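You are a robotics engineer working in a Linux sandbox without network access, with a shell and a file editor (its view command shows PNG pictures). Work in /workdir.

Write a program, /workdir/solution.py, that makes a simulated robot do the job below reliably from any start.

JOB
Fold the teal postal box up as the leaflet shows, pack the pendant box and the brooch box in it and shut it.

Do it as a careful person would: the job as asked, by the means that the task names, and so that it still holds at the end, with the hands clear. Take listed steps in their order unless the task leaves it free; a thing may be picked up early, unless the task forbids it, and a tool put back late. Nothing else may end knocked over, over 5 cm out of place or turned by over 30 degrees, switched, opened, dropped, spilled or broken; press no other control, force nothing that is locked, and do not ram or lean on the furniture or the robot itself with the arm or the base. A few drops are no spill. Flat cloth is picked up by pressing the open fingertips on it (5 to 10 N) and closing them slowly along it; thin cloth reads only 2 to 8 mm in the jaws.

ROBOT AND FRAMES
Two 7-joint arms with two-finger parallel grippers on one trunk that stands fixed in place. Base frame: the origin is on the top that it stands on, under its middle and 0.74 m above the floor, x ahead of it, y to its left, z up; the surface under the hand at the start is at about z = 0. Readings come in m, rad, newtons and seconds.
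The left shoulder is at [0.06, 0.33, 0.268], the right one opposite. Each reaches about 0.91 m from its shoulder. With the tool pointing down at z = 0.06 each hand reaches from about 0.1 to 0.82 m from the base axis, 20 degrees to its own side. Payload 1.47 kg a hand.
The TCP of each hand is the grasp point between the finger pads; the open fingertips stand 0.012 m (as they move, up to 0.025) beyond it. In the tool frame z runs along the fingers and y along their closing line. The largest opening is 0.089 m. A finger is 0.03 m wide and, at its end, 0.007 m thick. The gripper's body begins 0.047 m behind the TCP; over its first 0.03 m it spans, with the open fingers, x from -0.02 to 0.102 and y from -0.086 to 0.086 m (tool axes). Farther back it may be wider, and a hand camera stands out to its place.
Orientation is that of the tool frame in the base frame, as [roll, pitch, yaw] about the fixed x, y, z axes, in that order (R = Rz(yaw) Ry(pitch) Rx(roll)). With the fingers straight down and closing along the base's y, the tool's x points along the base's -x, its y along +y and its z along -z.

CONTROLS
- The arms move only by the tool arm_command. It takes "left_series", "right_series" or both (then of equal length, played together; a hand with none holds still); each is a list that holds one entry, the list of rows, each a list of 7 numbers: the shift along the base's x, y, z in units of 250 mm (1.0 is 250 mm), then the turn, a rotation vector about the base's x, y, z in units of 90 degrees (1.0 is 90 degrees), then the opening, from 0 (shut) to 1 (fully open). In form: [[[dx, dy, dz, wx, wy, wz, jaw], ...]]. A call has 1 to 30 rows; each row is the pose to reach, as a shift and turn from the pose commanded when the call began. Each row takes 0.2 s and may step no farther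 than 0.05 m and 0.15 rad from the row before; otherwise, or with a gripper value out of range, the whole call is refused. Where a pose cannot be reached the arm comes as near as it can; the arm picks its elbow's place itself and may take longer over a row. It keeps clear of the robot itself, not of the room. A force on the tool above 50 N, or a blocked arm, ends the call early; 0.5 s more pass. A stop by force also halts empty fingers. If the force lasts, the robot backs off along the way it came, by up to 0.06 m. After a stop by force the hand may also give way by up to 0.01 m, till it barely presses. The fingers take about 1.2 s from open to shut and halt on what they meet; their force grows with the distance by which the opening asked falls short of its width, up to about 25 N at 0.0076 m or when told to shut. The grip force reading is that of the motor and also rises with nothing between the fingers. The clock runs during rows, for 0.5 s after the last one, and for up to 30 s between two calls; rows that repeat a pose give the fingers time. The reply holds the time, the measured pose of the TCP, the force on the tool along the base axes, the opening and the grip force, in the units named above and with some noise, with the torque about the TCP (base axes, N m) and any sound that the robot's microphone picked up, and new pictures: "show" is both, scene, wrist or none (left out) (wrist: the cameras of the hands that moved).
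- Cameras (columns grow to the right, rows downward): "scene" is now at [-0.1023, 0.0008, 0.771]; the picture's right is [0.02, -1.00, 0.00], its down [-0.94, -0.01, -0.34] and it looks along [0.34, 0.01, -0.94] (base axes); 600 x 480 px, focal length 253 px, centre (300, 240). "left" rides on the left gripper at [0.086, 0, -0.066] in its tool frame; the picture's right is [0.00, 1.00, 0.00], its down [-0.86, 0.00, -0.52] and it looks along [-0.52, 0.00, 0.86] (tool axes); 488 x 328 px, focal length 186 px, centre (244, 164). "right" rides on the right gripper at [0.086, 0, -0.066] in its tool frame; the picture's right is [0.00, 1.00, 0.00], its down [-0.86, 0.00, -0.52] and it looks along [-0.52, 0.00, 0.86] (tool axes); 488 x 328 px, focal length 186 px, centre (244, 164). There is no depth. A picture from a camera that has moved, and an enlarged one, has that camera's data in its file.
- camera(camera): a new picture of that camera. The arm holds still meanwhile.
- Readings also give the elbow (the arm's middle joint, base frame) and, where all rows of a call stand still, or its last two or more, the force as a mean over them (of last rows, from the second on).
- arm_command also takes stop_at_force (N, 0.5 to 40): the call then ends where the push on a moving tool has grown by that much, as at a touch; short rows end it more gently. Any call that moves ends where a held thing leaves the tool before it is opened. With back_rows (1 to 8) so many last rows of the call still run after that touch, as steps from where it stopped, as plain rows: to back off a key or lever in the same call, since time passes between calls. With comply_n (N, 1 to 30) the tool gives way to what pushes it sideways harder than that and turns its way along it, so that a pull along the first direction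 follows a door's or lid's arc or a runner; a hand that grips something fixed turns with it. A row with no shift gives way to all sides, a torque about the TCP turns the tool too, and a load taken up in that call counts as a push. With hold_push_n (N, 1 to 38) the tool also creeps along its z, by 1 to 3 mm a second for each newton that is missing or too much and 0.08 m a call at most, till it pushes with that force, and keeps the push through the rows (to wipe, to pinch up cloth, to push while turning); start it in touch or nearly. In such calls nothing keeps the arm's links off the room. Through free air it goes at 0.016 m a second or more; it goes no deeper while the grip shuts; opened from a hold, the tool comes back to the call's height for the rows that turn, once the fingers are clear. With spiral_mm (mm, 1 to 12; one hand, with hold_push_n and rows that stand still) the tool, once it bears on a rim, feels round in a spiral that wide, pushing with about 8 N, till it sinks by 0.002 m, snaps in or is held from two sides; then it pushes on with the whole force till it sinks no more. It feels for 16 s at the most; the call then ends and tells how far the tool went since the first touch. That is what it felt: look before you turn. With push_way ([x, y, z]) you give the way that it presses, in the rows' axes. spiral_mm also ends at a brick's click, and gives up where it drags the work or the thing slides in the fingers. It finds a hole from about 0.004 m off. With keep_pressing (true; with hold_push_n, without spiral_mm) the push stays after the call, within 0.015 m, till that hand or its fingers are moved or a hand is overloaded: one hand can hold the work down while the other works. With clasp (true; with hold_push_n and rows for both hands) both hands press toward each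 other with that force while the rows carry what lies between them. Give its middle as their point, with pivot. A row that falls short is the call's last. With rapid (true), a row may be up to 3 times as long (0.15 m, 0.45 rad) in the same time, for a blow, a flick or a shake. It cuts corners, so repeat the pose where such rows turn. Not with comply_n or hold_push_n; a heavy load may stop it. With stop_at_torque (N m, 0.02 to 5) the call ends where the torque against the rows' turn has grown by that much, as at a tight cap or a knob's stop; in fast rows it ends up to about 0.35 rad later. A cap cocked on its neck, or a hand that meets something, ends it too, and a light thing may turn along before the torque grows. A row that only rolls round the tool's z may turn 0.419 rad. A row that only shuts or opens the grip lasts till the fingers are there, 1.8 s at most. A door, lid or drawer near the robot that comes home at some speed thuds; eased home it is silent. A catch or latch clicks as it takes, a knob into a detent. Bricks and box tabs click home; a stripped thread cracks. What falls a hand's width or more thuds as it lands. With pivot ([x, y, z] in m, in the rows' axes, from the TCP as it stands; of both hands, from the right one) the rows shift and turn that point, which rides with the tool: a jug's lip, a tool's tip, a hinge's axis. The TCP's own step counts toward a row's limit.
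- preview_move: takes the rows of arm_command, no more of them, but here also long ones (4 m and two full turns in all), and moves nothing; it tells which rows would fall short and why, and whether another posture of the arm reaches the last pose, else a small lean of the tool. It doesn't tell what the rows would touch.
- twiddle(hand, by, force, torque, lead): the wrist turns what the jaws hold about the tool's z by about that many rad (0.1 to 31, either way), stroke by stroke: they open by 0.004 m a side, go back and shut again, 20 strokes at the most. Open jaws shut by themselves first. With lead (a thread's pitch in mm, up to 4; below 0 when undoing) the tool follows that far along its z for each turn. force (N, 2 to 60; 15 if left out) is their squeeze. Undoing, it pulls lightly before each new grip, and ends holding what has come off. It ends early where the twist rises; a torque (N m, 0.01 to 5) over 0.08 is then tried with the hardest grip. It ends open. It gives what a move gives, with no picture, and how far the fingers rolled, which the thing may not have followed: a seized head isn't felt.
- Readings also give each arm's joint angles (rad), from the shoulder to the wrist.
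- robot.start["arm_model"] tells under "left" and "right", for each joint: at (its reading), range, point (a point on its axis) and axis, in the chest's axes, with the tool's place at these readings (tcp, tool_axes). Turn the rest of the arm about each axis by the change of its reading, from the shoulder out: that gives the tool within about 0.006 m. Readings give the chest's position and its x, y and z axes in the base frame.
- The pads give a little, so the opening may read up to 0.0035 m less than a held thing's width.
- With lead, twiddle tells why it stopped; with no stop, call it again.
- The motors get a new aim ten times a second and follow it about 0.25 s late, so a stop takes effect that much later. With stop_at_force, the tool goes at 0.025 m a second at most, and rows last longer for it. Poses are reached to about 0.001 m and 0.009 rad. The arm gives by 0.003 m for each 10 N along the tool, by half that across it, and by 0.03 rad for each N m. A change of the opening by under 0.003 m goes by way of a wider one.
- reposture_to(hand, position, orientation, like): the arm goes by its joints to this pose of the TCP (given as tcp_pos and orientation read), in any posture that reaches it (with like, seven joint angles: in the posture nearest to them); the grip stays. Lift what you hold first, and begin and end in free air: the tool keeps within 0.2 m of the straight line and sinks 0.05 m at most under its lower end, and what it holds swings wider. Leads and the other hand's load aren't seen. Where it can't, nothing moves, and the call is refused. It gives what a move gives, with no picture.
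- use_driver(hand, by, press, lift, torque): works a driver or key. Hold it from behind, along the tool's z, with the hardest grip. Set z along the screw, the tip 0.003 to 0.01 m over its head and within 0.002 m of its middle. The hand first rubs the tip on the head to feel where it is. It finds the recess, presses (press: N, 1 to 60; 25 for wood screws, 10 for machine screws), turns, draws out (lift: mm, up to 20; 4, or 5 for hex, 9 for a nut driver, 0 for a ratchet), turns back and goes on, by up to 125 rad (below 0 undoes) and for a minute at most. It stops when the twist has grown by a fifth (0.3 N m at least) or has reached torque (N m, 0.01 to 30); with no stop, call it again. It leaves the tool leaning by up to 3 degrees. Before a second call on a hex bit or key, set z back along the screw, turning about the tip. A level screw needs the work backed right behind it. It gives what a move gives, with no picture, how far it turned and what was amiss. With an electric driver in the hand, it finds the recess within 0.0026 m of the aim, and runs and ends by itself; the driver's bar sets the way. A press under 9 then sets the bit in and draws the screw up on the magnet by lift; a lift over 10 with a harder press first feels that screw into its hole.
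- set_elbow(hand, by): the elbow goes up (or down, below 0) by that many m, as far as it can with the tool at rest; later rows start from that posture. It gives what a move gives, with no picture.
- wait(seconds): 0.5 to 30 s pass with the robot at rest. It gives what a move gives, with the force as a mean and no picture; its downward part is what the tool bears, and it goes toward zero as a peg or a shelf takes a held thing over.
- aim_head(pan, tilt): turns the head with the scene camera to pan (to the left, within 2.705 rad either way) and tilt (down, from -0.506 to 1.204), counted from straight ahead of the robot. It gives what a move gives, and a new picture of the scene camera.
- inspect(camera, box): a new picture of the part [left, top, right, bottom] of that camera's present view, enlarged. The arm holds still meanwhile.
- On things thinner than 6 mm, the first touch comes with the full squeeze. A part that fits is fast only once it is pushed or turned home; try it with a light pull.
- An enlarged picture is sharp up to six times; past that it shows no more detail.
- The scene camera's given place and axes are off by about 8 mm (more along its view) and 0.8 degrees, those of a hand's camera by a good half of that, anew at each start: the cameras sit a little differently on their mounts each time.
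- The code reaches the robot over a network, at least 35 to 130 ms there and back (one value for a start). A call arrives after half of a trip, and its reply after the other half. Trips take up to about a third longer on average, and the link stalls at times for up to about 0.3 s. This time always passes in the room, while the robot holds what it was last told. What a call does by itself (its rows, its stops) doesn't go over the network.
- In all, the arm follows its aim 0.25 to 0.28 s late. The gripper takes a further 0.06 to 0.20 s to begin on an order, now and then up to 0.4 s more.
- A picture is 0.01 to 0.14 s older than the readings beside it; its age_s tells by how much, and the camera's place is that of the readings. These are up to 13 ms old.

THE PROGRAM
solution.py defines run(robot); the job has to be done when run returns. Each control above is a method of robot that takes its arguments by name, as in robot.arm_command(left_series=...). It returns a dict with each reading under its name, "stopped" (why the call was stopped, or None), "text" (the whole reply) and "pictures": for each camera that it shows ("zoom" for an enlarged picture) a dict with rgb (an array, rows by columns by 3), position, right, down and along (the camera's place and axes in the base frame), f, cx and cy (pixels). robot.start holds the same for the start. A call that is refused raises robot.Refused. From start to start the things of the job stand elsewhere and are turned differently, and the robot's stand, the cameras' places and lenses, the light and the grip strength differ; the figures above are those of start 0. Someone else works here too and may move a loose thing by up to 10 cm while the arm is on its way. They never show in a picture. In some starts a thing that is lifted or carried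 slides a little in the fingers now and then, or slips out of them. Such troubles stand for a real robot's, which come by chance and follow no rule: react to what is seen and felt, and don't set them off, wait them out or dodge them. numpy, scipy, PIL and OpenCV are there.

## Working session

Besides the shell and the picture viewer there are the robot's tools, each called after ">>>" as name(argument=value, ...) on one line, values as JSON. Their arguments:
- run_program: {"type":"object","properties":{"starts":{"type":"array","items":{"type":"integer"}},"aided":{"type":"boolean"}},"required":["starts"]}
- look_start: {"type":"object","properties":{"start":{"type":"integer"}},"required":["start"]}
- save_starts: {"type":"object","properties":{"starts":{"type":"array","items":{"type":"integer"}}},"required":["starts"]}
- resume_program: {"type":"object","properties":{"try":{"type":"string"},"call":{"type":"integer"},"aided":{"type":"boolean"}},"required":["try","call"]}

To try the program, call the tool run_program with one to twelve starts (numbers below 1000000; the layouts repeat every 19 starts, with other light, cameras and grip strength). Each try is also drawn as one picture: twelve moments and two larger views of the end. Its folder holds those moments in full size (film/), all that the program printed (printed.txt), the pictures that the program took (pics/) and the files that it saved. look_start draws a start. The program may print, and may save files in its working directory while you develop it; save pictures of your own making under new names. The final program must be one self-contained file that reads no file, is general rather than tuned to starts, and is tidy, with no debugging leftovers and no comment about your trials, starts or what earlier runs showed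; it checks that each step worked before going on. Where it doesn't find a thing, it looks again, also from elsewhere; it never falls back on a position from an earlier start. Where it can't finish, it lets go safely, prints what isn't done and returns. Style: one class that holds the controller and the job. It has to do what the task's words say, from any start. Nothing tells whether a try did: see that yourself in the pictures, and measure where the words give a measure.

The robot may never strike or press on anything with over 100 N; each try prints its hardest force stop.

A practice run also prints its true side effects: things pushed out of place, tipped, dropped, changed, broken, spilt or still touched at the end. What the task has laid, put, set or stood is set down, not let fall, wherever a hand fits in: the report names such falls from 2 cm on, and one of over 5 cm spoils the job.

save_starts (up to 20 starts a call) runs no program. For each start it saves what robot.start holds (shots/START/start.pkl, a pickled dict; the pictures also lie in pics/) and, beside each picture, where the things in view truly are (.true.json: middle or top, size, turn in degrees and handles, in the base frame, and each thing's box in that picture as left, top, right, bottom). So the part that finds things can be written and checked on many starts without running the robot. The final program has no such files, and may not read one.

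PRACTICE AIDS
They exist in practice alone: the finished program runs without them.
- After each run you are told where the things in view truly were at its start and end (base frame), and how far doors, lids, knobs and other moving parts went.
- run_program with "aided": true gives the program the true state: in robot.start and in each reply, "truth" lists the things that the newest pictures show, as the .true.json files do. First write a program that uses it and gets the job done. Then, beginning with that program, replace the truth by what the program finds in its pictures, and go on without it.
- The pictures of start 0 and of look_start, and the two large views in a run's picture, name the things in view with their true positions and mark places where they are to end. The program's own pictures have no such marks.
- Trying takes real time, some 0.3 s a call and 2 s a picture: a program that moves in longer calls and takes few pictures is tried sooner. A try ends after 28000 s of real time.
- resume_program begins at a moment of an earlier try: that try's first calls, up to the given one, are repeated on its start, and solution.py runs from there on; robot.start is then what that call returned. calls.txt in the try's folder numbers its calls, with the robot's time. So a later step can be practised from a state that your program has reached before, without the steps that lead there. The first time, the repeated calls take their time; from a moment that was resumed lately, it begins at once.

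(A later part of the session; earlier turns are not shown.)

```bash
cd /workdir && cat src/d_shape.py src/e_vision.py
```

```text
    # The shapes of the things

    def frames(self, thing, pose, folds=None):
        """The axes and origin, in the base frame, of each rigid part of a thing."""
        whole = spin(pose[2]), np.array([pose[0], pose[1], 0.0])
        if thing != BOX:
            on_floor = self.pose is not None and (abs(local(whole[1], self.pose)) < 64).all()
            return {thing: (whole[0], whole[1] + on_floor * CARD * UP)}
        folds = {**self.folds, **(folds or {})}
        folds['floor'] = folds['back wall'] * folds['reared']
        frames = {}
        for name, panel in PANELS.items():
            axes, origin = frames.get(panel.parent, whole)
            bent = axes @ turn(folds[name] * np.r_[ray(panel.outward - 90), 0])
            frames[name] = bent, origin + (axes - bent) @ [*panel.hinge, CARD / 2]
        return frames

    def surface(self, thing, pose=(0, 0, 0), folds=None):
        return np.concatenate([SOLIDS[name].points @ axes.T + origin
                               for name, (axes, origin) in self.frames(thing, pose, folds).items()])

    def rim(self, thing, folds=None):
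        """Points along the edges of a thing's parts, in its own frame, corners included."""
        return np.concatenate([SOLIDS[name].rim @ axes.T + origin for name, (axes, origin)
                               in self.frames(thing, np.zeros(3), folds).items()])

    @staticmethod
    def is_locked(shape):
        return shape['front wall'] > 80 and shape['wall top'] + shape['inner wall'] > 165

    def contents(self):
        """The small boxes that lie in the postal box, clear of where its wings and flap go."""
        return [item for item in ITEMS
                if self.poses[item] is not None and self.folds['inner wall'] > 60
                and (np.abs(local(self.surface(item, self.poses[item]), self.pose)[:, :2])
                     < (76, 48)).all()]

    def note(self, thing, pose):
        """Note a thing's new pose; what is packed goes along with the postal box."""
        for item in self.contents() if thing == BOX else ():
            x, y, yaw = self.poses[item]
            self.poses[item] = (place(local(np.array([(x, y, 0)]), self.pose), pose)[0]
                                + (yaw + pose[2] - self.pose[2]) * UP)
        self.poses[thing] = pose

    @staticmethod
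    def shows_face(frames, eye, rays):
        """Which rays first meet a coloured face, rather than a cut edge or nothing."""
        depth, face = np.full(len(rays), np.inf), np.zeros(len(rays), bool)
        for name, (axes, origin) in frames.items():
            planes = SOLIDS[name].planes
            normals = planes[:, :3] @ axes.T
            rate = rays @ normals.T + 1e-12
            reach = (planes[:, 3] - normals @ (eye - origin)) / rate
            entries = np.where(rate < 0, reach, -np.inf)
            entry = entries.max(1)
            hit = (entry > 0) & (entry < np.minimum(depth, np.where(rate > 0, reach, np.inf).min(1)))
            depth[hit] = entry[hit]
            face[hit] = ~SOLIDS[name].cut[entries[hit].argmax(1)]
        return face

    # Vision

    def eye(self, view, mount=None):
        """A camera's place and axes, corrected for the way it sits on its mount."""
        mount = self.mounts[view.camera] if mount is None else mount
        return view.position + mount[3:] @ view.axes, turn(mount[:3]) @ view.axes

    def project(self, view, points, mount=None):
        position, axes = self.eye(view, mount)
        seen = (points - position) @ axes.T
        return view.centre + view.f * seen[..., :2] / np.maximum(seen[..., 2:], 1e-3)

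    def rays(self, view, pixels=None):
        if pixels is None:
            pixels = np.stack(np.indices(view.shape)[::-1], -1)
        flat = (pixels - view.centre) / view.f
        rays = np.concatenate([flat, np.ones_like(flat[..., :1])], -1) @ self.eye(view)[1]
        return rays / np.linalg.norm(rays, axis=-1, keepdims=True)

    def on_table(self, view):
        """Which pixels look toward the table top."""
        position, rays = self.eye(view)[0], self.rays(view)
        ground = position - rays * position[2] / np.minimum(rays[..., 2:], -1e-3)
        return self.beyond_edges(ground).max(-1) < -10

    @staticmethod
    def sample(image, pixels, outside=0):
        flat = np.clip(pixels, -1e4, 1e4).reshape(-1, 2)
        return ndimage.map_coordinates(image, flat.T[::-1], np.float32, order=1, cval=outside
                                       ).reshape(pixels.shape[:-1])

    def see(self, camera, picture=None):
        """A picture as maps of the colours that matter, and of what the robot hides."""
        picture = picture or self.call('camera', camera=camera)['pictures'][camera]
        view = View(camera, np.array(picture['position']) * 1000,
                    np.array([picture[axis] for axis in ('right', 'down', 'along')]),
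                    picture['f'], np.array([picture['cx'], picture['cy']]) - 0.5,
                    picture['rgb'].shape[:2], None, None)
        position, rays = self.eye(view)[0], self.rays(view).astype(np.float32)
        balls = [ball for hand in HANDS for ball in self.balls_now(hand)]
        balls += [(MAST_SLANT * z, 0, 120 + z, 22) for z in range(0, 560, 20)]
        balls += [(x, 0, 105, 33) for x in range(-95, 60, 25)] + [(0, 0, 5, 56)]
        hidden = np.zeros(view.shape, bool)
        for *middle, radius in balls:
            middle = np.float32(middle - position)
            if middle @ middle > (radius + 15) ** 2:
                hidden |= rays @ middle > np.sqrt(middle @ middle - (radius + 2) ** 2)

        rgb = cv2.GaussianBlur(picture['rgb'].astype(np.float32), (0, 0), 0.7) + 6
        tint = np.log(rgb[..., [0, 2]] / rgb[..., 1:2])
        plain = (np.abs(tint).max(-1) < 0.2) & ~hidden & (rgb.max(-1) < 255)
        top = plain & self.on_table(view)
        if top.sum() > 2000:
            self.greys[camera] = np.median(tint[top], 0), np.median(rgb[top, 1])
        grey, brightness = self.greys[camera]
        red, blue = np.moveaxis(tint - grey, -1, 0)
        dark = (rgb.max(-1) < 0.3 * brightness) & (np.maximum(abs(red), abs(blue)) < 0.2)
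        hidden |= ndimage.binary_dilation(ndimage.binary_opening(dark, iterations=2), iterations=3)
        soft_red, soft_blue = (cv2.GaussianBlur(part, (0, 0), 1.2) for part in (red, blue))
        pale = (np.abs(soft_red - 0.02) < 0.07) & (rgb.max(-1) < 258)
        peak = np.percentile(rgb[..., 1], 99.8)  # overexposed, cream comes out as plain white
        white = max(min(0.89 * peak, 210), brightness + 12)
        glare = np.clip((rgb[..., 1] - white) / (0.1 * peak), 0, 1)
        cream = np.clip((-blue - 0.04) / 0.13, 0, 1) * (np.abs(red - 0.03) < 0.16)
        colours = {
            BOX: np.clip((blue - red - 2 * np.abs(blue)) / 0.5 - 0.05, 0, 1),
            'pendant box': np.maximum(cream, glare),
            'brooch box': np.clip(np.minimum(red / 0.28, blue / 0.36), 0, 1),
            'drawing': np.clip(np.minimum(blue - red, -red) / 0.12 - 0.3, 0, 1),
            'shade': np.log(rgb.sum(-1)),
            'grey': pale & (np.abs(soft_blue) < 0.035),
            'beige': pale & (np.abs(soft_blue + 0.1) < 0.055),
            'green': (soft_red < -0.12) & (soft_blue < -0.15),
            'wood': (soft_red > 0.12) & (soft_blue < -0.2)}
        return view._replace(colours={k: v.astype(np.float32) for k, v in colours.items()},
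                             hidden=hidden)

    def covered(self, view, points, grow):
        """The pixels of the convex shape spanned by some points."""
        mask = np.zeros(view.shape, np.uint8)
        pixels = self.project(view, points)
        pixels = pixels[np.abs(pixels).max(1) < 1e4]
        if len(pixels) > 2:
            cv2.fillConvexPoly(mask, cv2.convexHull(pixels.round().astype(np.int32)), 1)
        return cv2.dilate(mask, np.ones((2 * grow + 1,) * 2)) > 0

    @staticmethod
    def on_leaflet(spots=((-210, 0), (210, 0), (-210, 297), (210, 297))):
        """Spots on the leaflet's sheet, else its corners, in the frame of its stand."""
        *_, height, run = LEAFLET
        return np.array(spots) @ [(1, 0, 0), np.array([0, run, height]) / np.hypot(run, height)]

    def masked(self, view, thing):
        """The view with the other known things hidden too."""
        hidden = view.hidden.copy()
        if self.leaflet is not None:
            hidden |= self.covered(view, place(self.on_leaflet(), self.leaflet), 2)
        for item in ITEMS:
            if item != thing and self.poses[item] is not None:
                hidden |= self.covered(view, self.surface(item, self.poses[item]), 2)
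        if thing != BOX and self.pose is not None:
            for name, (axes, origin) in self.frames(BOX, self.pose).items():
                points = SOLIDS[name].edges[:, :3] @ axes.T + origin
                if points[:, 2].max() > 15:
                    hidden |= self.covered(view, points, 1)
        return view._replace(hidden=hidden)

    def search(self, evidence, points, middle, spans, steps, signs=1, keep=1):
        """The pose that puts points on the best evidence in the views, and how good that is."""
        best, steps = np.array([middle], float), np.array(steps, float)
        signs = signs * np.ones(len(points))
        for _ in range(3):
            grid = itertools.product(*(step * np.arange(-(span // step), span // step + 1)
                                       for span, step in zip(spans, steps)))
            poses = (best[:, None] + list(grid)).reshape(-1, 3)
            few = slice(0, None, max(1, len(points) * len(poses) // 4_000_000))
            scores, areas = np.zeros((2, len(poses)))
            for view, image in evidence:
                distance = np.linalg.norm(view.position - best[0] * [1, 1, 0])
                image = cv2.GaussianBlur(np.float32(image), (0, 0),
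                                         0.5 + 0.4 * steps[0] * view.f / distance)
                pixels = self.project(view, place(points[few], poses))
                spread = np.clip(pixels, 0, view.shape[::-1])
                spread -= spread.mean(1, keepdims=True)
                area = np.sqrt(np.abs(np.linalg.det(np.swapaxes(spread, 1, 2) @ spread)))
                scores += area * (self.sample(image, pixels) * signs[few]).mean(1)
                areas += area
            scores /= areas + 1e-9
            best, spans, steps = poses[np.argsort(-scores)[:keep]], 1.4 * steps, steps / 3
        return best[0], scores.max()

    def find_table(self, views):
        """The table top, and how high whatever stands beyond each of its edges."""
        cell, half = 8, 150
        ground = np.dstack([*(np.indices((2 * half + 1,) * 2)[::-1] - half) * cell,
                            np.zeros((2 * half + 1,) * 2)])
        seen, lines = dict.fromkeys(('grey', 'beige', 'green', 'wood', BOX), 0), []
        for view in views:
            pixels = self.project(view, ground)
            shown = self.sample(view.hidden, pixels, 1) < 0.01
            seen = {colour: np.maximum(known, self.sample(view.colours[colour], pixels) * shown)
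                    for colour, known in seen.items()}
            shade = cv2.GaussianBlur(self.sample(view.colours['shade'], pixels), (0, 0), 0.8)
            slope = np.stack(np.gradient(shade), -1) @ [1j, 1]
            # Squared, the slope tells which way an edge runs, whichever side is the brighter.
            lines.append(slope ** 2 / (abs(slope) ** 2 + 0.02 ** 2)
                         * ndimage.binary_erosion(shown, iterations=3))
        lines = np.take_along_axis(np.array(lines), np.abs(lines).argmax(0)[None], 0)[0]
        evidence = (0.4 * seen['grey'] - 0.2 * seen['beige'] + 2 * seen[BOX]
                    - 2 * (seen['green'] + seen['wood']))
        top = np.ones((TABLE[1] // cell + 1, TABLE[0] // cell + 1))
        rim = np.zeros_like(top)
        rim[:, [0, -1]], rim[[0, -1]] = 1, -1
        fits = []
        for yaw in range(0, 180):
            twist = cv2.getRotationMatrix2D((half, half), yaw, 1)
            edges = (lines * np.exp(-2j * np.radians(yaw))).real
            sums = sum(cv2.filter2D(cv2.warpAffine(np.float32(image), twist, image.shape), -1,
                                    kernel / np.abs(kernel).sum(), borderType=cv2.BORDER_CONSTANT)
                       for image, kernel in ((evidence, top), (edges, rim)))
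            _, score, _, spot = cv2.minMaxLoc(sums)
            fits.append((score, *(spin(yaw)[:2, :2] @ (np.array(spot) - half) * cell), yaw))
        self.table = np.array(max(fits)[1:])
        beyond = self.beyond_edges(ground)
        for edge in range(4):
            strip = (np.abs(beyond[..., edge] - 90) < 60) & (np.sort(beyond)[..., -2] < 0)
            grey, beige, bench, drop, _ = (shares[strip].sum() for shares in seen.values())
            self.edge_heights[edge] = (3000 if grey + beige >= bench + drop else
                                       250 if bench > 0.15 * drop else -1000)

    def find_leaflet(self, views):
        """Seek the leaflet's stand by the teal drawings on its sheet; gives how plain it was."""
        evidence = []
        for view in views:
            shown = ~view.hidden
            if self.pose is not None:
                shown &= ~self.covered(view, self.surface(BOX, self.pose), 1)
            evidence.append((view, (2 * view.colours['drawing'] - 1) * shown))
        spots = [(across, up) + share * ray(angle) * (half, 45) for share in (0.4, 1)
                 for across, up, half in DRAWINGS for angle in range(0, 360, 33)]
        pose, score = self.search(evidence, self.on_leaflet(spots), self.table, (560, 560, 180),
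                                  (25, 25, 8), np.repeat([1, -0.85], len(spots) // 2), 25)
        if score > 0.2:
            self.leaflet = pose
        return score

    def guesses(self, thing, views):
        """Rough poses, anywhere on the table, at which a thing covers its colour in views."""
        evidence, blobs = [], []
        points = self.surface(thing)
        for view in views:
            colour = view.colours[thing] * (self.on_table(view) | (thing == BOX))
            evidence.append((view, (2 * colour - 1) * ~view.hidden))
            solidly = ndimage.binary_opening(colour * ~view.hidden > 0.6, iterations=2)
            _, _, stats, middles = cv2.connectedComponentsWithStats(np.uint8(solidly))
            position = self.eye(view)[0]
            for area, line in zip(stats[1:, 4], self.rays(view, middles[1:])):
                reach = (points[:, 2].mean() - position[2]) / line[2]
                share = area * (reach / view.f) ** 2 / np.ptp(points[:, :2], axis=0).prod()
                blobs.append((abs(np.log(share)), position + reach * line))
        size = np.abs(points[:, :2]).max()
        fits = [self.search(evidence, points, (*middle[:2], yaw), (0.5 * size, 0.5 * size, 45),
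                            (size / 14 + 2, size / 14 + 2, 9))
                for _, middle in sorted(blobs, key=lambda blob: blob[0])[:3]
                for yaw in range(0, 360, 90)]
        return [pose for pose, score in fits if score > 0.2]

    def outline(self, view, frames):
        """Samples of a thing's edges at which its colour should begin or end in a view."""
        names = np.concatenate([[name] * len(SOLIDS[name].edges) for name in frames])
        edges = np.concatenate([SOLIDS[name].edges for name in frames])
        pixels = self.project(view, self.carried(frames, names, edges[:, :3]))
        along = self.project(view, self.carried(frames, names, edges[:, :3] + edges[:, 3:])) - pixels
        across = along[:, ::-1] * [1, -1] / (np.linalg.norm(along, axis=1, keepdims=True) + 1e-9)
        keep = np.flatnonzero(self.sample(view.hidden, pixels, 1) < 0.01)

        def face(shift):
            return self.shows_face(frames, self.eye(view)[0],
                                   self.rays(view, pixels[keep] + shift * across[keep]))

        ahead, behind = face(0.6), face(-0.6)
        across[keep[behind]] *= -1
        keep = keep[ahead != behind]
        keep = keep[face(2.2)]  # slivers of a face are lost in the blur
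        return names[keep], edges[keep, :3], pixels[keep], across[keep]

    @staticmethod
    def carried(frames, names, points):
        moved = np.empty_like(points)
        for name, (axes, origin) in frames.items():
            mine = names == name
            moved[mine] = points[mine] @ axes.T + origin
        return moved

    def match(self, view, thing, pixels, inward, reach):
        """How far inward the colour really begins at each sample, and how sharply."""
        shifts = np.arange(-reach - 2, reach + 2.1, 0.5)
        line = pixels[:, None] + shifts[:, None] * inward[:, None]
        profile = self.sample(view.colours[thing], line, np.nan)
        profile[self.sample(view.hidden, line) > 0] = np.nan
        rise, shifts = np.nan_to_num(profile[:, 4:] - profile[:, :-4]), shifts[2:-2]
        peak = (rise * np.exp(-0.5 * (shifts / reach) ** 2))[:, 2:-2].argmax(1) + 2
        weights = np.maximum(rise, 1e-6) ** 2 * (np.abs(shifts - shifts[peak, None]) < 1.6)
        return weights @ shifts / weights.sum(1), rise[np.arange(len(peak)), peak]

    def refine(self, thing, views, pose, shape=None, free=(), cameras=(), reaches=(14, 7, 3, 2),
               least=25):
        """Fit a thing's pose, its free creases and some cameras' mounts to the edges in views.

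        The fit's quality is the share of the edges' samples that were met, of some at least.
        """
        shape = shape or self.folds
        start = np.r_[pose, [shape[name] for name in free], np.zeros(6 * len(cameras))]
        doubt = np.r_[15, 15, 8, [8] * len(free), np.tile([0.5] * 3 + [5] * 3, len(cameras))]
        values = start.copy()
        count = 3 + len(free)

        def frames(values):
            return self.frames(thing, values[:3], {**shape, **dict(zip(free, values[3:count]))})

        def misses(values, samples):
            mounts, now = dict(zip(cameras, values[count:].reshape(-1, 6))), frames(values)
            return np.concatenate([
                ((self.project(view, self.carried(now, names, points), mounts.get(view.camera))
                  - targets) * inward).sum(1) for view, names, points, targets, inward in samples])

        for reach in reaches:
            samples, expected = [], 0
            self.mounts.update(zip(cameras, values[count:].reshape(-1, 6)))
            for view in views:
                names, points, pixels, inward = self.outline(view, frames(values))
                shift, rise = self.match(view, thing, pixels, inward, reach)
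                met, expected = rise > 0.15, expected + len(names)
                samples.append((view, names[met], points[met],
                                (pixels + shift[:, None] * inward)[met], inward[met]))
            miss = misses(values, samples)
            rates = np.stack([(misses(values + step, samples) - miss) / step.sum()
                              for step in np.diag(doubt / 100)], 1)
            step = np.zeros(len(values))
            for _ in range(8):
                weights = 0.25 / (1 + ((miss + rates @ step) * 4 / reach) ** 2)
                step = -np.linalg.solve((rates.T * weights) @ rates + np.diag(doubt ** -2.0),
                                        (rates.T * weights) @ miss + (values - start) / doubt ** 2)
            values = values + step
        self.mounts.update(zip(cameras, values[count:].reshape(-1, 6)))
        met = (np.abs(miss + rates @ step) < 0.6 * reaches[-1]).sum()
        return Fit(met / max(expected, least), values[:3],
                   {**shape, **dict(zip(free, values[3:count]))})

    def support(self, views, pose, shape):
        """How well the views bear out the edges and the area of the box in a pose and shape."""
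        frames, total = self.frames(BOX, pose, shape), 0
        for view in views:
            _, _, pixels, inward = self.outline(view, frames)
            total += (np.minimum(self.match(view, BOX, pixels, inward, 1.5)[1], 0.4) - 0.35).sum()
            area = np.any([self.covered(view, SOLIDS[name].edges[:, :3] @ axes.T + origin, 0)
                           for name, (axes, origin) in frames.items()], 0)
            total += (view.colours[BOX][area & ~view.hidden] - 0.5).sum() / 100
        return total

    def fits(self, thing, views, pose, shapes):
        """A thing fitted from a pose: the box in its likeliest shape, on its floor and reared."""
        if thing != BOX:
            close = min(np.linalg.norm(view.position - pose * [1, 1, 0]) for view in views) < 300
            return [self.refine(thing, views, pose, reaches=(14, 7, 4, 4 if close else 2),
                                least=25 if pose is self.poses[thing] else 65)]
        fits, fast = [], LOCKED if self.is_locked(self.folds) else {}
        free = [name for name in list(PANELS)[1:]
                if name not in fast and max(shape[name] for shape in shapes) > 3]
        for reared in (0, 1) if shapes[-1]['back wall'] > 15 else (0,):
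            some = [{**shape, **fast, 'reared': reared} for shape in shapes]
            near = self.refine(BOX, views, pose, some[-1]).pose
            likely = sorted(some, key=partial(self.support, views, near))[-4:]
            fits.append(max((self.refine(BOX, views, near, shape, free, least=100)
                             for shape in likely), key=lambda fit: self.support(views, *fit[1:])))
        return fits

    def find(self, thing, views, shapes=()):
        """Seek a thing where it was, else anywhere, and note what is found; whether it was."""
        views, changed = [self.masked(view, thing) for view in views], bool(shapes)
        shapes = shapes or [self.folds]
        fits = [Fit(0, None, None)]
        if self.poses[thing] is not None:
            fits += self.fits(thing, views, self.poses[thing], shapes)
        if max(fit.quality for fit in fits) < 0.6:
            fits += [fit for pose in self.guesses(thing, views)
                     for fit in self.fits(thing, views, pose, shapes)]
        best = max(fits, key=QUALITY)
        self.dev(thing, best)
        if best.quality > 0.5:
            self.note(thing, best.pose)
            self.folds = best.shape if changed else {**self.folds, 'reared': best.shape['reared']}
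        return best.quality > 0.5

    def check_on(self, item, view):
        """Seek a small box afresh if its place is in plain sight."""
        pixels = None if self.poses[item] is None else self.project(
            view, self.surface(item, self.poses[item]))
        if pixels is None or self.sample(self.masked(view, item).hidden, pixels, 1).mean() < 0.2:
            self.find(item, [view])
```

```bash
cd /workdir && cat src/f_motion.py src/g_plan.py
```

```text
    # Motion

    def call(self, control, **arguments):
        try:
            reply = getattr(self.robot, control)(**arguments)
        except self.robot.Refused as refusal:
            raise Setback(f'{control} was refused: {refusal}') from refusal
        if 'left_tcp_pos' in reply:
            self.reading = reply
        for hand, reason in re.findall(r'(left|right) hand (out of reach.*)', reply['text']):
            self.barred[hand].append(self.joints(hand)[0])
            reply['stopped'] = reason
        return reply

    def move(self, hand, path, step=40, swing=7, rest=0, holding=False, **options):
        """Take a hand through way points in the base frame, by steps of a fifth of a second."""
        rows = spaced([self.aim[hand], *path], step, swing)[1:]
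        rows += rows[-1:] * rest
        restarts = 0
        while rows:
            start = self.aim[hand]
            tcp = start.tip - start.axes[:, 2] * finger_reach(start.opening)
            opening, series = start.opening, []
            for row in rows[:30]:
                # The gripper makes small changes by way of a wide opening, so they are left out.
                left = abs(rows[-1].opening - row.opening)
                if abs(row.opening - opening) >= 3.6 and not 0.01 < left < 3.6:
                    opening = row.opening
                shift = row.tip - row.axes[:, 2] * finger_reach(opening) - tcp
                series.append([*shift / 250, *turn_between(start.axes, row.axes) / 90,
                               np.clip(opening / OPEN, 0, 1)])
            reply = self.call('arm_command', **{f'{hand}_series': [np.array(series).tolist()]},
                              **options)
            if not reply['stopped']:
                self.aim[hand] = rows[len(series) - 1]._replace(opening=opening)
                rows = rows[len(series):]
                continue
            done = max(int((re.findall(r'row (\d+)', reply['stopped']) or [1])[0]) - 1, 0)
            helper, press = OTHER[hand], self.aim[OTHER[hand]]
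            self.call('wait', seconds=0.6)
            self.aim = {each: self.measured(each) for each in HANDS}
            restarts += 1
            if holding or restarts > 3 or 'held thing' not in reply['stopped']:
                raise Setback(f'the {hand} hand was stopped: {reply["stopped"]}')
            # A stop relaxes both arms, so a hand that held the box down has to press anew.
            if press.tip[2] < self.aim[helper].tip[2] - 2 and self.force(helper)[2] < 10:
                self.move(helper, [press], 5)
            rows = spaced([self.aim[hand], rows[done]], 10, swing)[1:] + rows[done + 1:]

    def go(self, hand, path, *pace, **options):
        """Take a hand through way points in the box frame."""
        self.move(hand, [placed(point, self.pose) for point in path], *pace, **options)

    def set_jaws(self, hand, opening, rest=1):
        self.move(hand, [self.aim[hand]._replace(opening=opening)], rest=rest)

    def rise(self, hand, height):
        """Loosen the fingers and lift the hand straight up."""
        opening = max(self.aim[hand].opening + 6, self.measured(hand).opening + 4)
        loose = self.aim[hand]._replace(opening=np.clip(opening, 25, OPEN))
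        self.move(hand, [lifted(loose, 1), raised(loose, max(height, loose.tip[2]))], 25, rest=1)

    def free_postures(self, hand):
        """Postures in the air, to pass through or to wait in; the first ones are for resting."""
        grid = np.array(list(itertools.product(
            (0, -120, 120), (270, 360, 460), (330, 430, 220), (-10, 15, -35, 40, -60, 70, -85, 100))))
        camera, far, height, bearing = grid.T
        bearing = -SIDE[hand] * bearing
        tips = np.c_[self.arms[hand]['points'][0, :2] + far[:, None] * ray(bearing), height]
        joints, found = self.posture(hand, Way(tips, spin(bearing + camera) @ tool(0), OPEN))
        return joints[found & (self.joint_room(hand, joints) > 0.15)]

    def airspace(self, hand, joints, other):
        """The clearance of postures on the way, with the other arm's balls where they are."""
        balls = self.balls(hand, joints, self.aim[hand].opening)
        gaps = [self.clearance(hand, balls), gap(balls[:, 4:], other[4:]) - SHYNESS,
                (balls[:, 17:, 2] - balls[:, 17:, 3]).min(1) - 25]
        if self.pose is not None:
            gaps.append(gap(balls[:, 14:], as_balls(self.surface(BOX, self.pose)[::2])))
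        return np.min(gaps, 0)

    def route(self, hand, ends, other):
        """Postures that lead from one to another, each straight from the last; None if none do."""
        _, _, tcp, axes = self.links(hand, ends)
        above = [self.follow(hand, ends, Way(tcp + height * UP, axes, OPEN), 8)[0]
                 for height in (70, 150, 240)]
        stops = np.concatenate([ends, *above, self.stops[hand]])
        room = self.airspace(hand, stops, other)
        if room[1] < 0:
            return None
        limits = np.minimum(room - 3, 20)
        usable = np.flatnonzero((room > 22) & (self.joint_room(hand, stops) > 0.1)
                                | (np.arange(len(stops)) < 8))
        lengths = np.linalg.norm((stops[:, None] - stops) * [3, 3, 2, 2, 1, 1, 0.6], axis=-1)

        def clear(first, second):
            first, second = np.broadcast_arrays(first, second)
            shares = np.linspace(0, 1, int(lengths[first, second].max() * 4) + 3)
            joints = np.linspace(stops[first], stops[second], len(shares), axis=1)
            room = self.airspace(hand, joints.reshape(-1, 7), other).reshape(len(first), -1)
            floor = np.minimum(np.minimum(limits[first], limits[second]), 20)
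            return (room > np.maximum(floor, limits[:2].min())[:, None]).all(1)

        for pool in (usable[:2], usable[:8], usable):
            pairs = np.array(list(itertools.product(pool[clear(0, pool)], pool[clear(pool, 1)])))
            first, second = pairs.T
            pairs = pairs[np.argsort(lengths[0, first] + lengths[first, second]
                                     + lengths[second, 1], kind='stable')][:400]
            for some in np.array_split(pairs, len(pairs) // 25 + 1):
                good = some[clear(*some.T)]
                if len(good):
                    return stops[[i for i in dict.fromkeys(good[0]) if i > 1] + [1]]
        return None

    def swing_through(self, hand, postures):
        """Go by the joints, in hops short enough to keep to the planned way."""
        for goal in postures:
            start = self.joints(hand)[0]
            count = int(np.abs((goal - start) * [1, 1, 1, 1, 0.7, 0.7, 0.5]).max() / 0.8) + 1
            for joints in np.linspace(start, goal, count + 1)[1:]:
                _, _, tcp, axes = self.links(hand, np.linspace(self.joints(hand)[0], joints, 6))
                opening = self.aim[hand].opening
                path = [Way(*point, opening)
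                        for point in zip(tcp + axes[..., 2] * finger_reach(opening), axes)]
                try:
                    stopped = self.call(
                        'reposture_to', hand=hand, position=(tcp[-1] / 1000).tolist(),
                        orientation=Rotation.from_matrix(axes[-1]).as_euler('xyz').tolist(),
                        like=joints.tolist())['stopped']
                except Setback:
                    self.move(hand, path[1:], 20, 4)
                    stopped = np.abs(self.joints(hand) - joints).max() > 0.25 and 'off its way'
                self.aim[hand] = path[-1]
                if stopped:
                    self.aim = {each: self.measured(each) for each in HANDS}
                    raise Setback(f'the {hand} arm was stopped: {stopped}')

    def travel(self, *legs):
        """Go to a series of (hand, posture), if the whole series is clear; whether it is."""
        now, routes = {hand: self.joints(hand) for hand in HANDS}, []
        for hand, goal in legs:
            other = self.balls(OTHER[hand], now[OTHER[hand]], self.aim[OTHER[hand]].opening)[0]
            routes.append(self.route(hand, np.r_[now[hand], [goal]], other))
            if routes[-1] is None:
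                return False
            now[hand] = goal[None]
        for (hand, _), postures in zip(legs, routes):
            self.swing_through(hand, postures)
        return True

    def waiting_postures(self, hand, busy, wide):
        """A few postures, the nearest first, in which an arm keeps wide of the other's balls."""
        stops = np.r_[self.joints(hand), self.stops[hand]]
        busy = busy[..., 4:, :].reshape(-1, 4)
        room = np.minimum(self.airspace(hand, stops, busy[:5]) + wide - 40,
                          gap(self.balls(hand, stops, OPEN)[:, 4:], busy))
        order = np.argsort(np.abs(stops - stops[0]).sum(1) + np.maximum(wide - room, 0))
        return stops[order[room[order] > 10][:30:6]]

    def rest(self, skip=0):
        """Draw the arms back, out of each other's way and of the scene camera's."""
        for hand in HANDS * 2:
            clear = self.airspace(hand, self.stops[hand], self.balls_now(OTHER[hand])) > 35
            for goal in self.stops[hand][clear][skip:][:2]:
                if np.abs(goal - self.joints(hand)).max() < 0.1 or self.travel((hand, goal)):
                    break

    def approach(self, goals, busy):
        """Bring the hands to postures, if they can; one without keeps clear of the busy balls."""
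        def series():
            choices = [goals]
            for hand in set(HANDS) - set(goals):
                choices = [{**goals, hand: posture}
                           for posture in self.waiting_postures(hand, busy, 40)]
            for choice, order in itertools.product(choices, (HANDS, HANDS[::-1])):
                yield [(hand, choice[hand]) for hand in order]
            for choice, first in itertools.product(choices[:1], goals):
                second = OTHER[first]
                ends = self.balls(first, np.r_[self.joints(first), [goals[first]]], OPEN)
                for aside in self.waiting_postures(second, ends, 120):
                    yield (second, aside), (first, choice[first]), (second, choice[second])

        if any(self.travel(*legs) for legs in series()):
            return True
        self.rest()
        return any(self.travel(*legs) for legs in series())

    # Planning

    def track(self, hand, points, style, ignore=()):
        """Follow way points, for many cases at once: first postures, balls and clearances."""
        first, reached = self.posture(hand, points[0], style)
        alive, joints = np.flatnonzero(reached), first[reached]
        balls = np.zeros((len(first), len(points), 37, 4), np.float32)
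        room = np.full((len(first), len(points)), -np.inf)
        for i, point in enumerate(points):
            if not len(alive):
                break
            joints, found = self.follow(hand, joints, Way(point.tip[alive], point.axes[alive],
                                                          point.opening))
            balls[alive, i] = self.balls(hand, joints, point.opening)
            room[alive, i] = np.minimum(self.clearance(hand, balls[alive, i], ignore),
                                        200 * (self.joint_room(hand, joints) - 0.06) * found)
            joints, alive = (part[room[alive, i] > 0] for part in (joints, alive))
        return first, balls, room

    def rate(self, task, poses, enough, hands=HANDS):
        """For each pose of the box, the clearance of the best way to do a task, and its plan."""
        sweep = np.stack([self.rim(BOX, shape) for shape in task.shapes])
        sweep = sweep[:, np.ptp(sweep, axis=0).max(1) > 1].reshape(-1, 3)
        limit = np.full(len(poses), enough)
        if len(sweep):
            limit = np.minimum(limit, self.box_room(thinned(sweep, 20), poses))
        packed, pace = self.contents(), (130, 30) if len(poses) > 1 else (40, 10)
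        best, plans, tracks = np.zeros(len(poses)), [None] * len(poses), {}

        def tracked(hand, path, style):
            key = hand, id(path), style
            if key not in tracks:
                points = [placed(point, poses) for point in spaced(path, *pace)]
                first, balls, room = self.track(hand, points, style, packed)
                low = [self.beyond_edges(point.tip).max(-1) for point in points
                       if point.tip[0, 2] < 4]
                tracks[key] = first, balls, np.min([room.min(1), *np.negative(low)], 0)
            return tracks[key]

        styles = [(work, hold) for work in STYLES for hold in STYLES if STYLES[0] in (work, hold)]
        for (style, hold_style), option, hand in itertools.product(styles, task.options, hands):
            if (best + 3 > limit).all() or not option.hold and hold_style != STYLES[0]:
                continue
            first, balls, room = tracked(hand, option.path, style)
            room, postures = np.minimum(room, limit), {hand: first}
            if option.hold and (room > best + 3).any():
                postures[OTHER[hand]], held, held_room = tracked(OTHER[hand], option.hold, hold_style)
                room = np.minimum(room, held_room)
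                mine = np.flatnonzero(room > best + 3)
                one, two = balls[mine][:, :, None], held[mine][:, None]
                apart = np.minimum(gap(one[..., 4:17, :], two[..., 4:, :]),
                                   gap(one[..., 17:, :], two[..., 4:17, :]))
                apart[:, 0, 0] -= SHYNESS
                room[mine] = np.minimum(room[mine], apart.min((1, 2)))
            for i in np.flatnonzero(room > best + 3):
                best[i] = room[i]
                plans[i] = Plan(option, hand, {k: v[i] for k, v in postures.items()}, balls[i])
        return best, plans

    def carry_grips(self):
        """Ways to take hold of the box: by a side that stands, or else by pressing on it."""
        walls = [s for name, s in SIDE.items() if self.folds[f'{name} side'] > 60]
        axes, origin = self.frames(BOX, (0, 0, 0))['floor']
        if walls:
            return [way(origin + axes @ (87 * s, 0, 22), tool(camera), 36)
                    for s in walls for camera in (90, 270)]
        return [way((0, v, CARD), tool(camera), 70) for v in (-100, 30, 160)
                for camera in (0, 90, 180, 270)]

    def carry_map(self):
        """Poses that the box may take, with a graph of the carries and new grips between them."""
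        counts, steps = np.array([41, 41, 36]), np.array([25, 25, 10])
        cells = np.stack(np.indices(counts), -1).reshape(-1, 3)
        poses = self.pose + (cells - counts // 2) * steps
        points = thinned(self.rim(BOX), 20)
        floor = min(12, self.box_room(points, self.pose) - 2)
        keep = np.arange(len(poses))
        for few in (points[-1:], points[::12], points):
            room = self.box_room(few, poses[keep])
            keep, room = keep[room > floor], room[room > floor]
        poses, count = poses[keep], len(keep)
        torus = cKDTree(cells[keep], boxsize=[99, 99, counts[2]])
        first, second = torus.query_pairs(1.8, output_type='ndarray').T
        crowding = 1 + np.maximum(25 - room, 0) / 4
        lengths = pose_distance(poses[first], poses[second]) * (crowding[first] + crowding[second]) / 2
        grips = list(itertools.product(HANDS, self.carry_grips()))
        packed = self.contents()
        changes, edges = pose_change(poses[first], poses[second]), []
        for layer, (hand, grip) in enumerate(grips, 1):
            joints, _, room = self.track(hand, [placed(point, poses) for point in
                                                (raised(grip, self.hover()), grip)], STYLES[0], packed)
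            good = room.min(1) > 10
            linked = good[first] & good[second] & (np.abs(joints[first] - joints[second]).max(1) < 1)
            if grip.tip[2] <= CARD:
                # Pressed card turns as a pull at that point turns it, however the hand turns.
                lever = 45 - grip.tip[1]
                pull = ((changes[:, :2] * ray(poses[first, 2])).sum(1)
                        - grip.tip[1] * np.radians(changes[:, 2]))
                linked &= abs(np.degrees(lever * pull / (115 ** 2 + lever ** 2)) - changes[:, 2]) < 4
            edges.append((first[linked] + layer * count, second[linked] + layer * count,
                          lengths[linked]))
            good = np.flatnonzero(good)
            edges.append((good, good + layer * count, np.full(len(good), 120)))
        first, second, lengths = map(np.concatenate, zip(*edges))
        size = count * (len(grips) + 1)
        return poses, grips, sparse.csr_matrix((lengths, (first, second)), (size, size))

    def best_place(self, stages, poses, costs):
        """Which pose serves the most of the tasks to come, and the cheapest of those."""
        pool = np.flatnonzero(np.isfinite(costs) & np.all(
            [pose_distance(poses, pose) > 30 for pose in self.bad_places], 0))
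        pool = pool[np.argsort(costs[pool])]
        pool = pool[np.unique((np.linspace(0, 1, 500) ** 2 * (len(pool) - 1)).astype(int))]
        shape, chosen, flat = dict(self.folds), None, len(self.carry_grips()) > 4
        for stage in stages:
            tasks = [task for task in (build(shape) for build in stage) if not task.done]
            if not tasks:
                continue
            rooms = np.array([self.rate(task, poses[pool], 18)[0] for task in tasks])
            least = 15 if chosen is not None else np.clip(rooms.max(), 8, 12 if flat else 15)
            served = (rooms >= least).sum(0)
            if not served.any():
                break
            pool = pool[served >= (1 if flat else served.max())]
            chosen = pool[0]
            if flat or served.max() < len(tasks):
                break
            for task in tasks:
                shape = {name: angle if task.shapes[-1][name] == task.shapes[0][name]
                         else task.shapes[-1][name] for name, angle in shape.items()}
        return chosen
```

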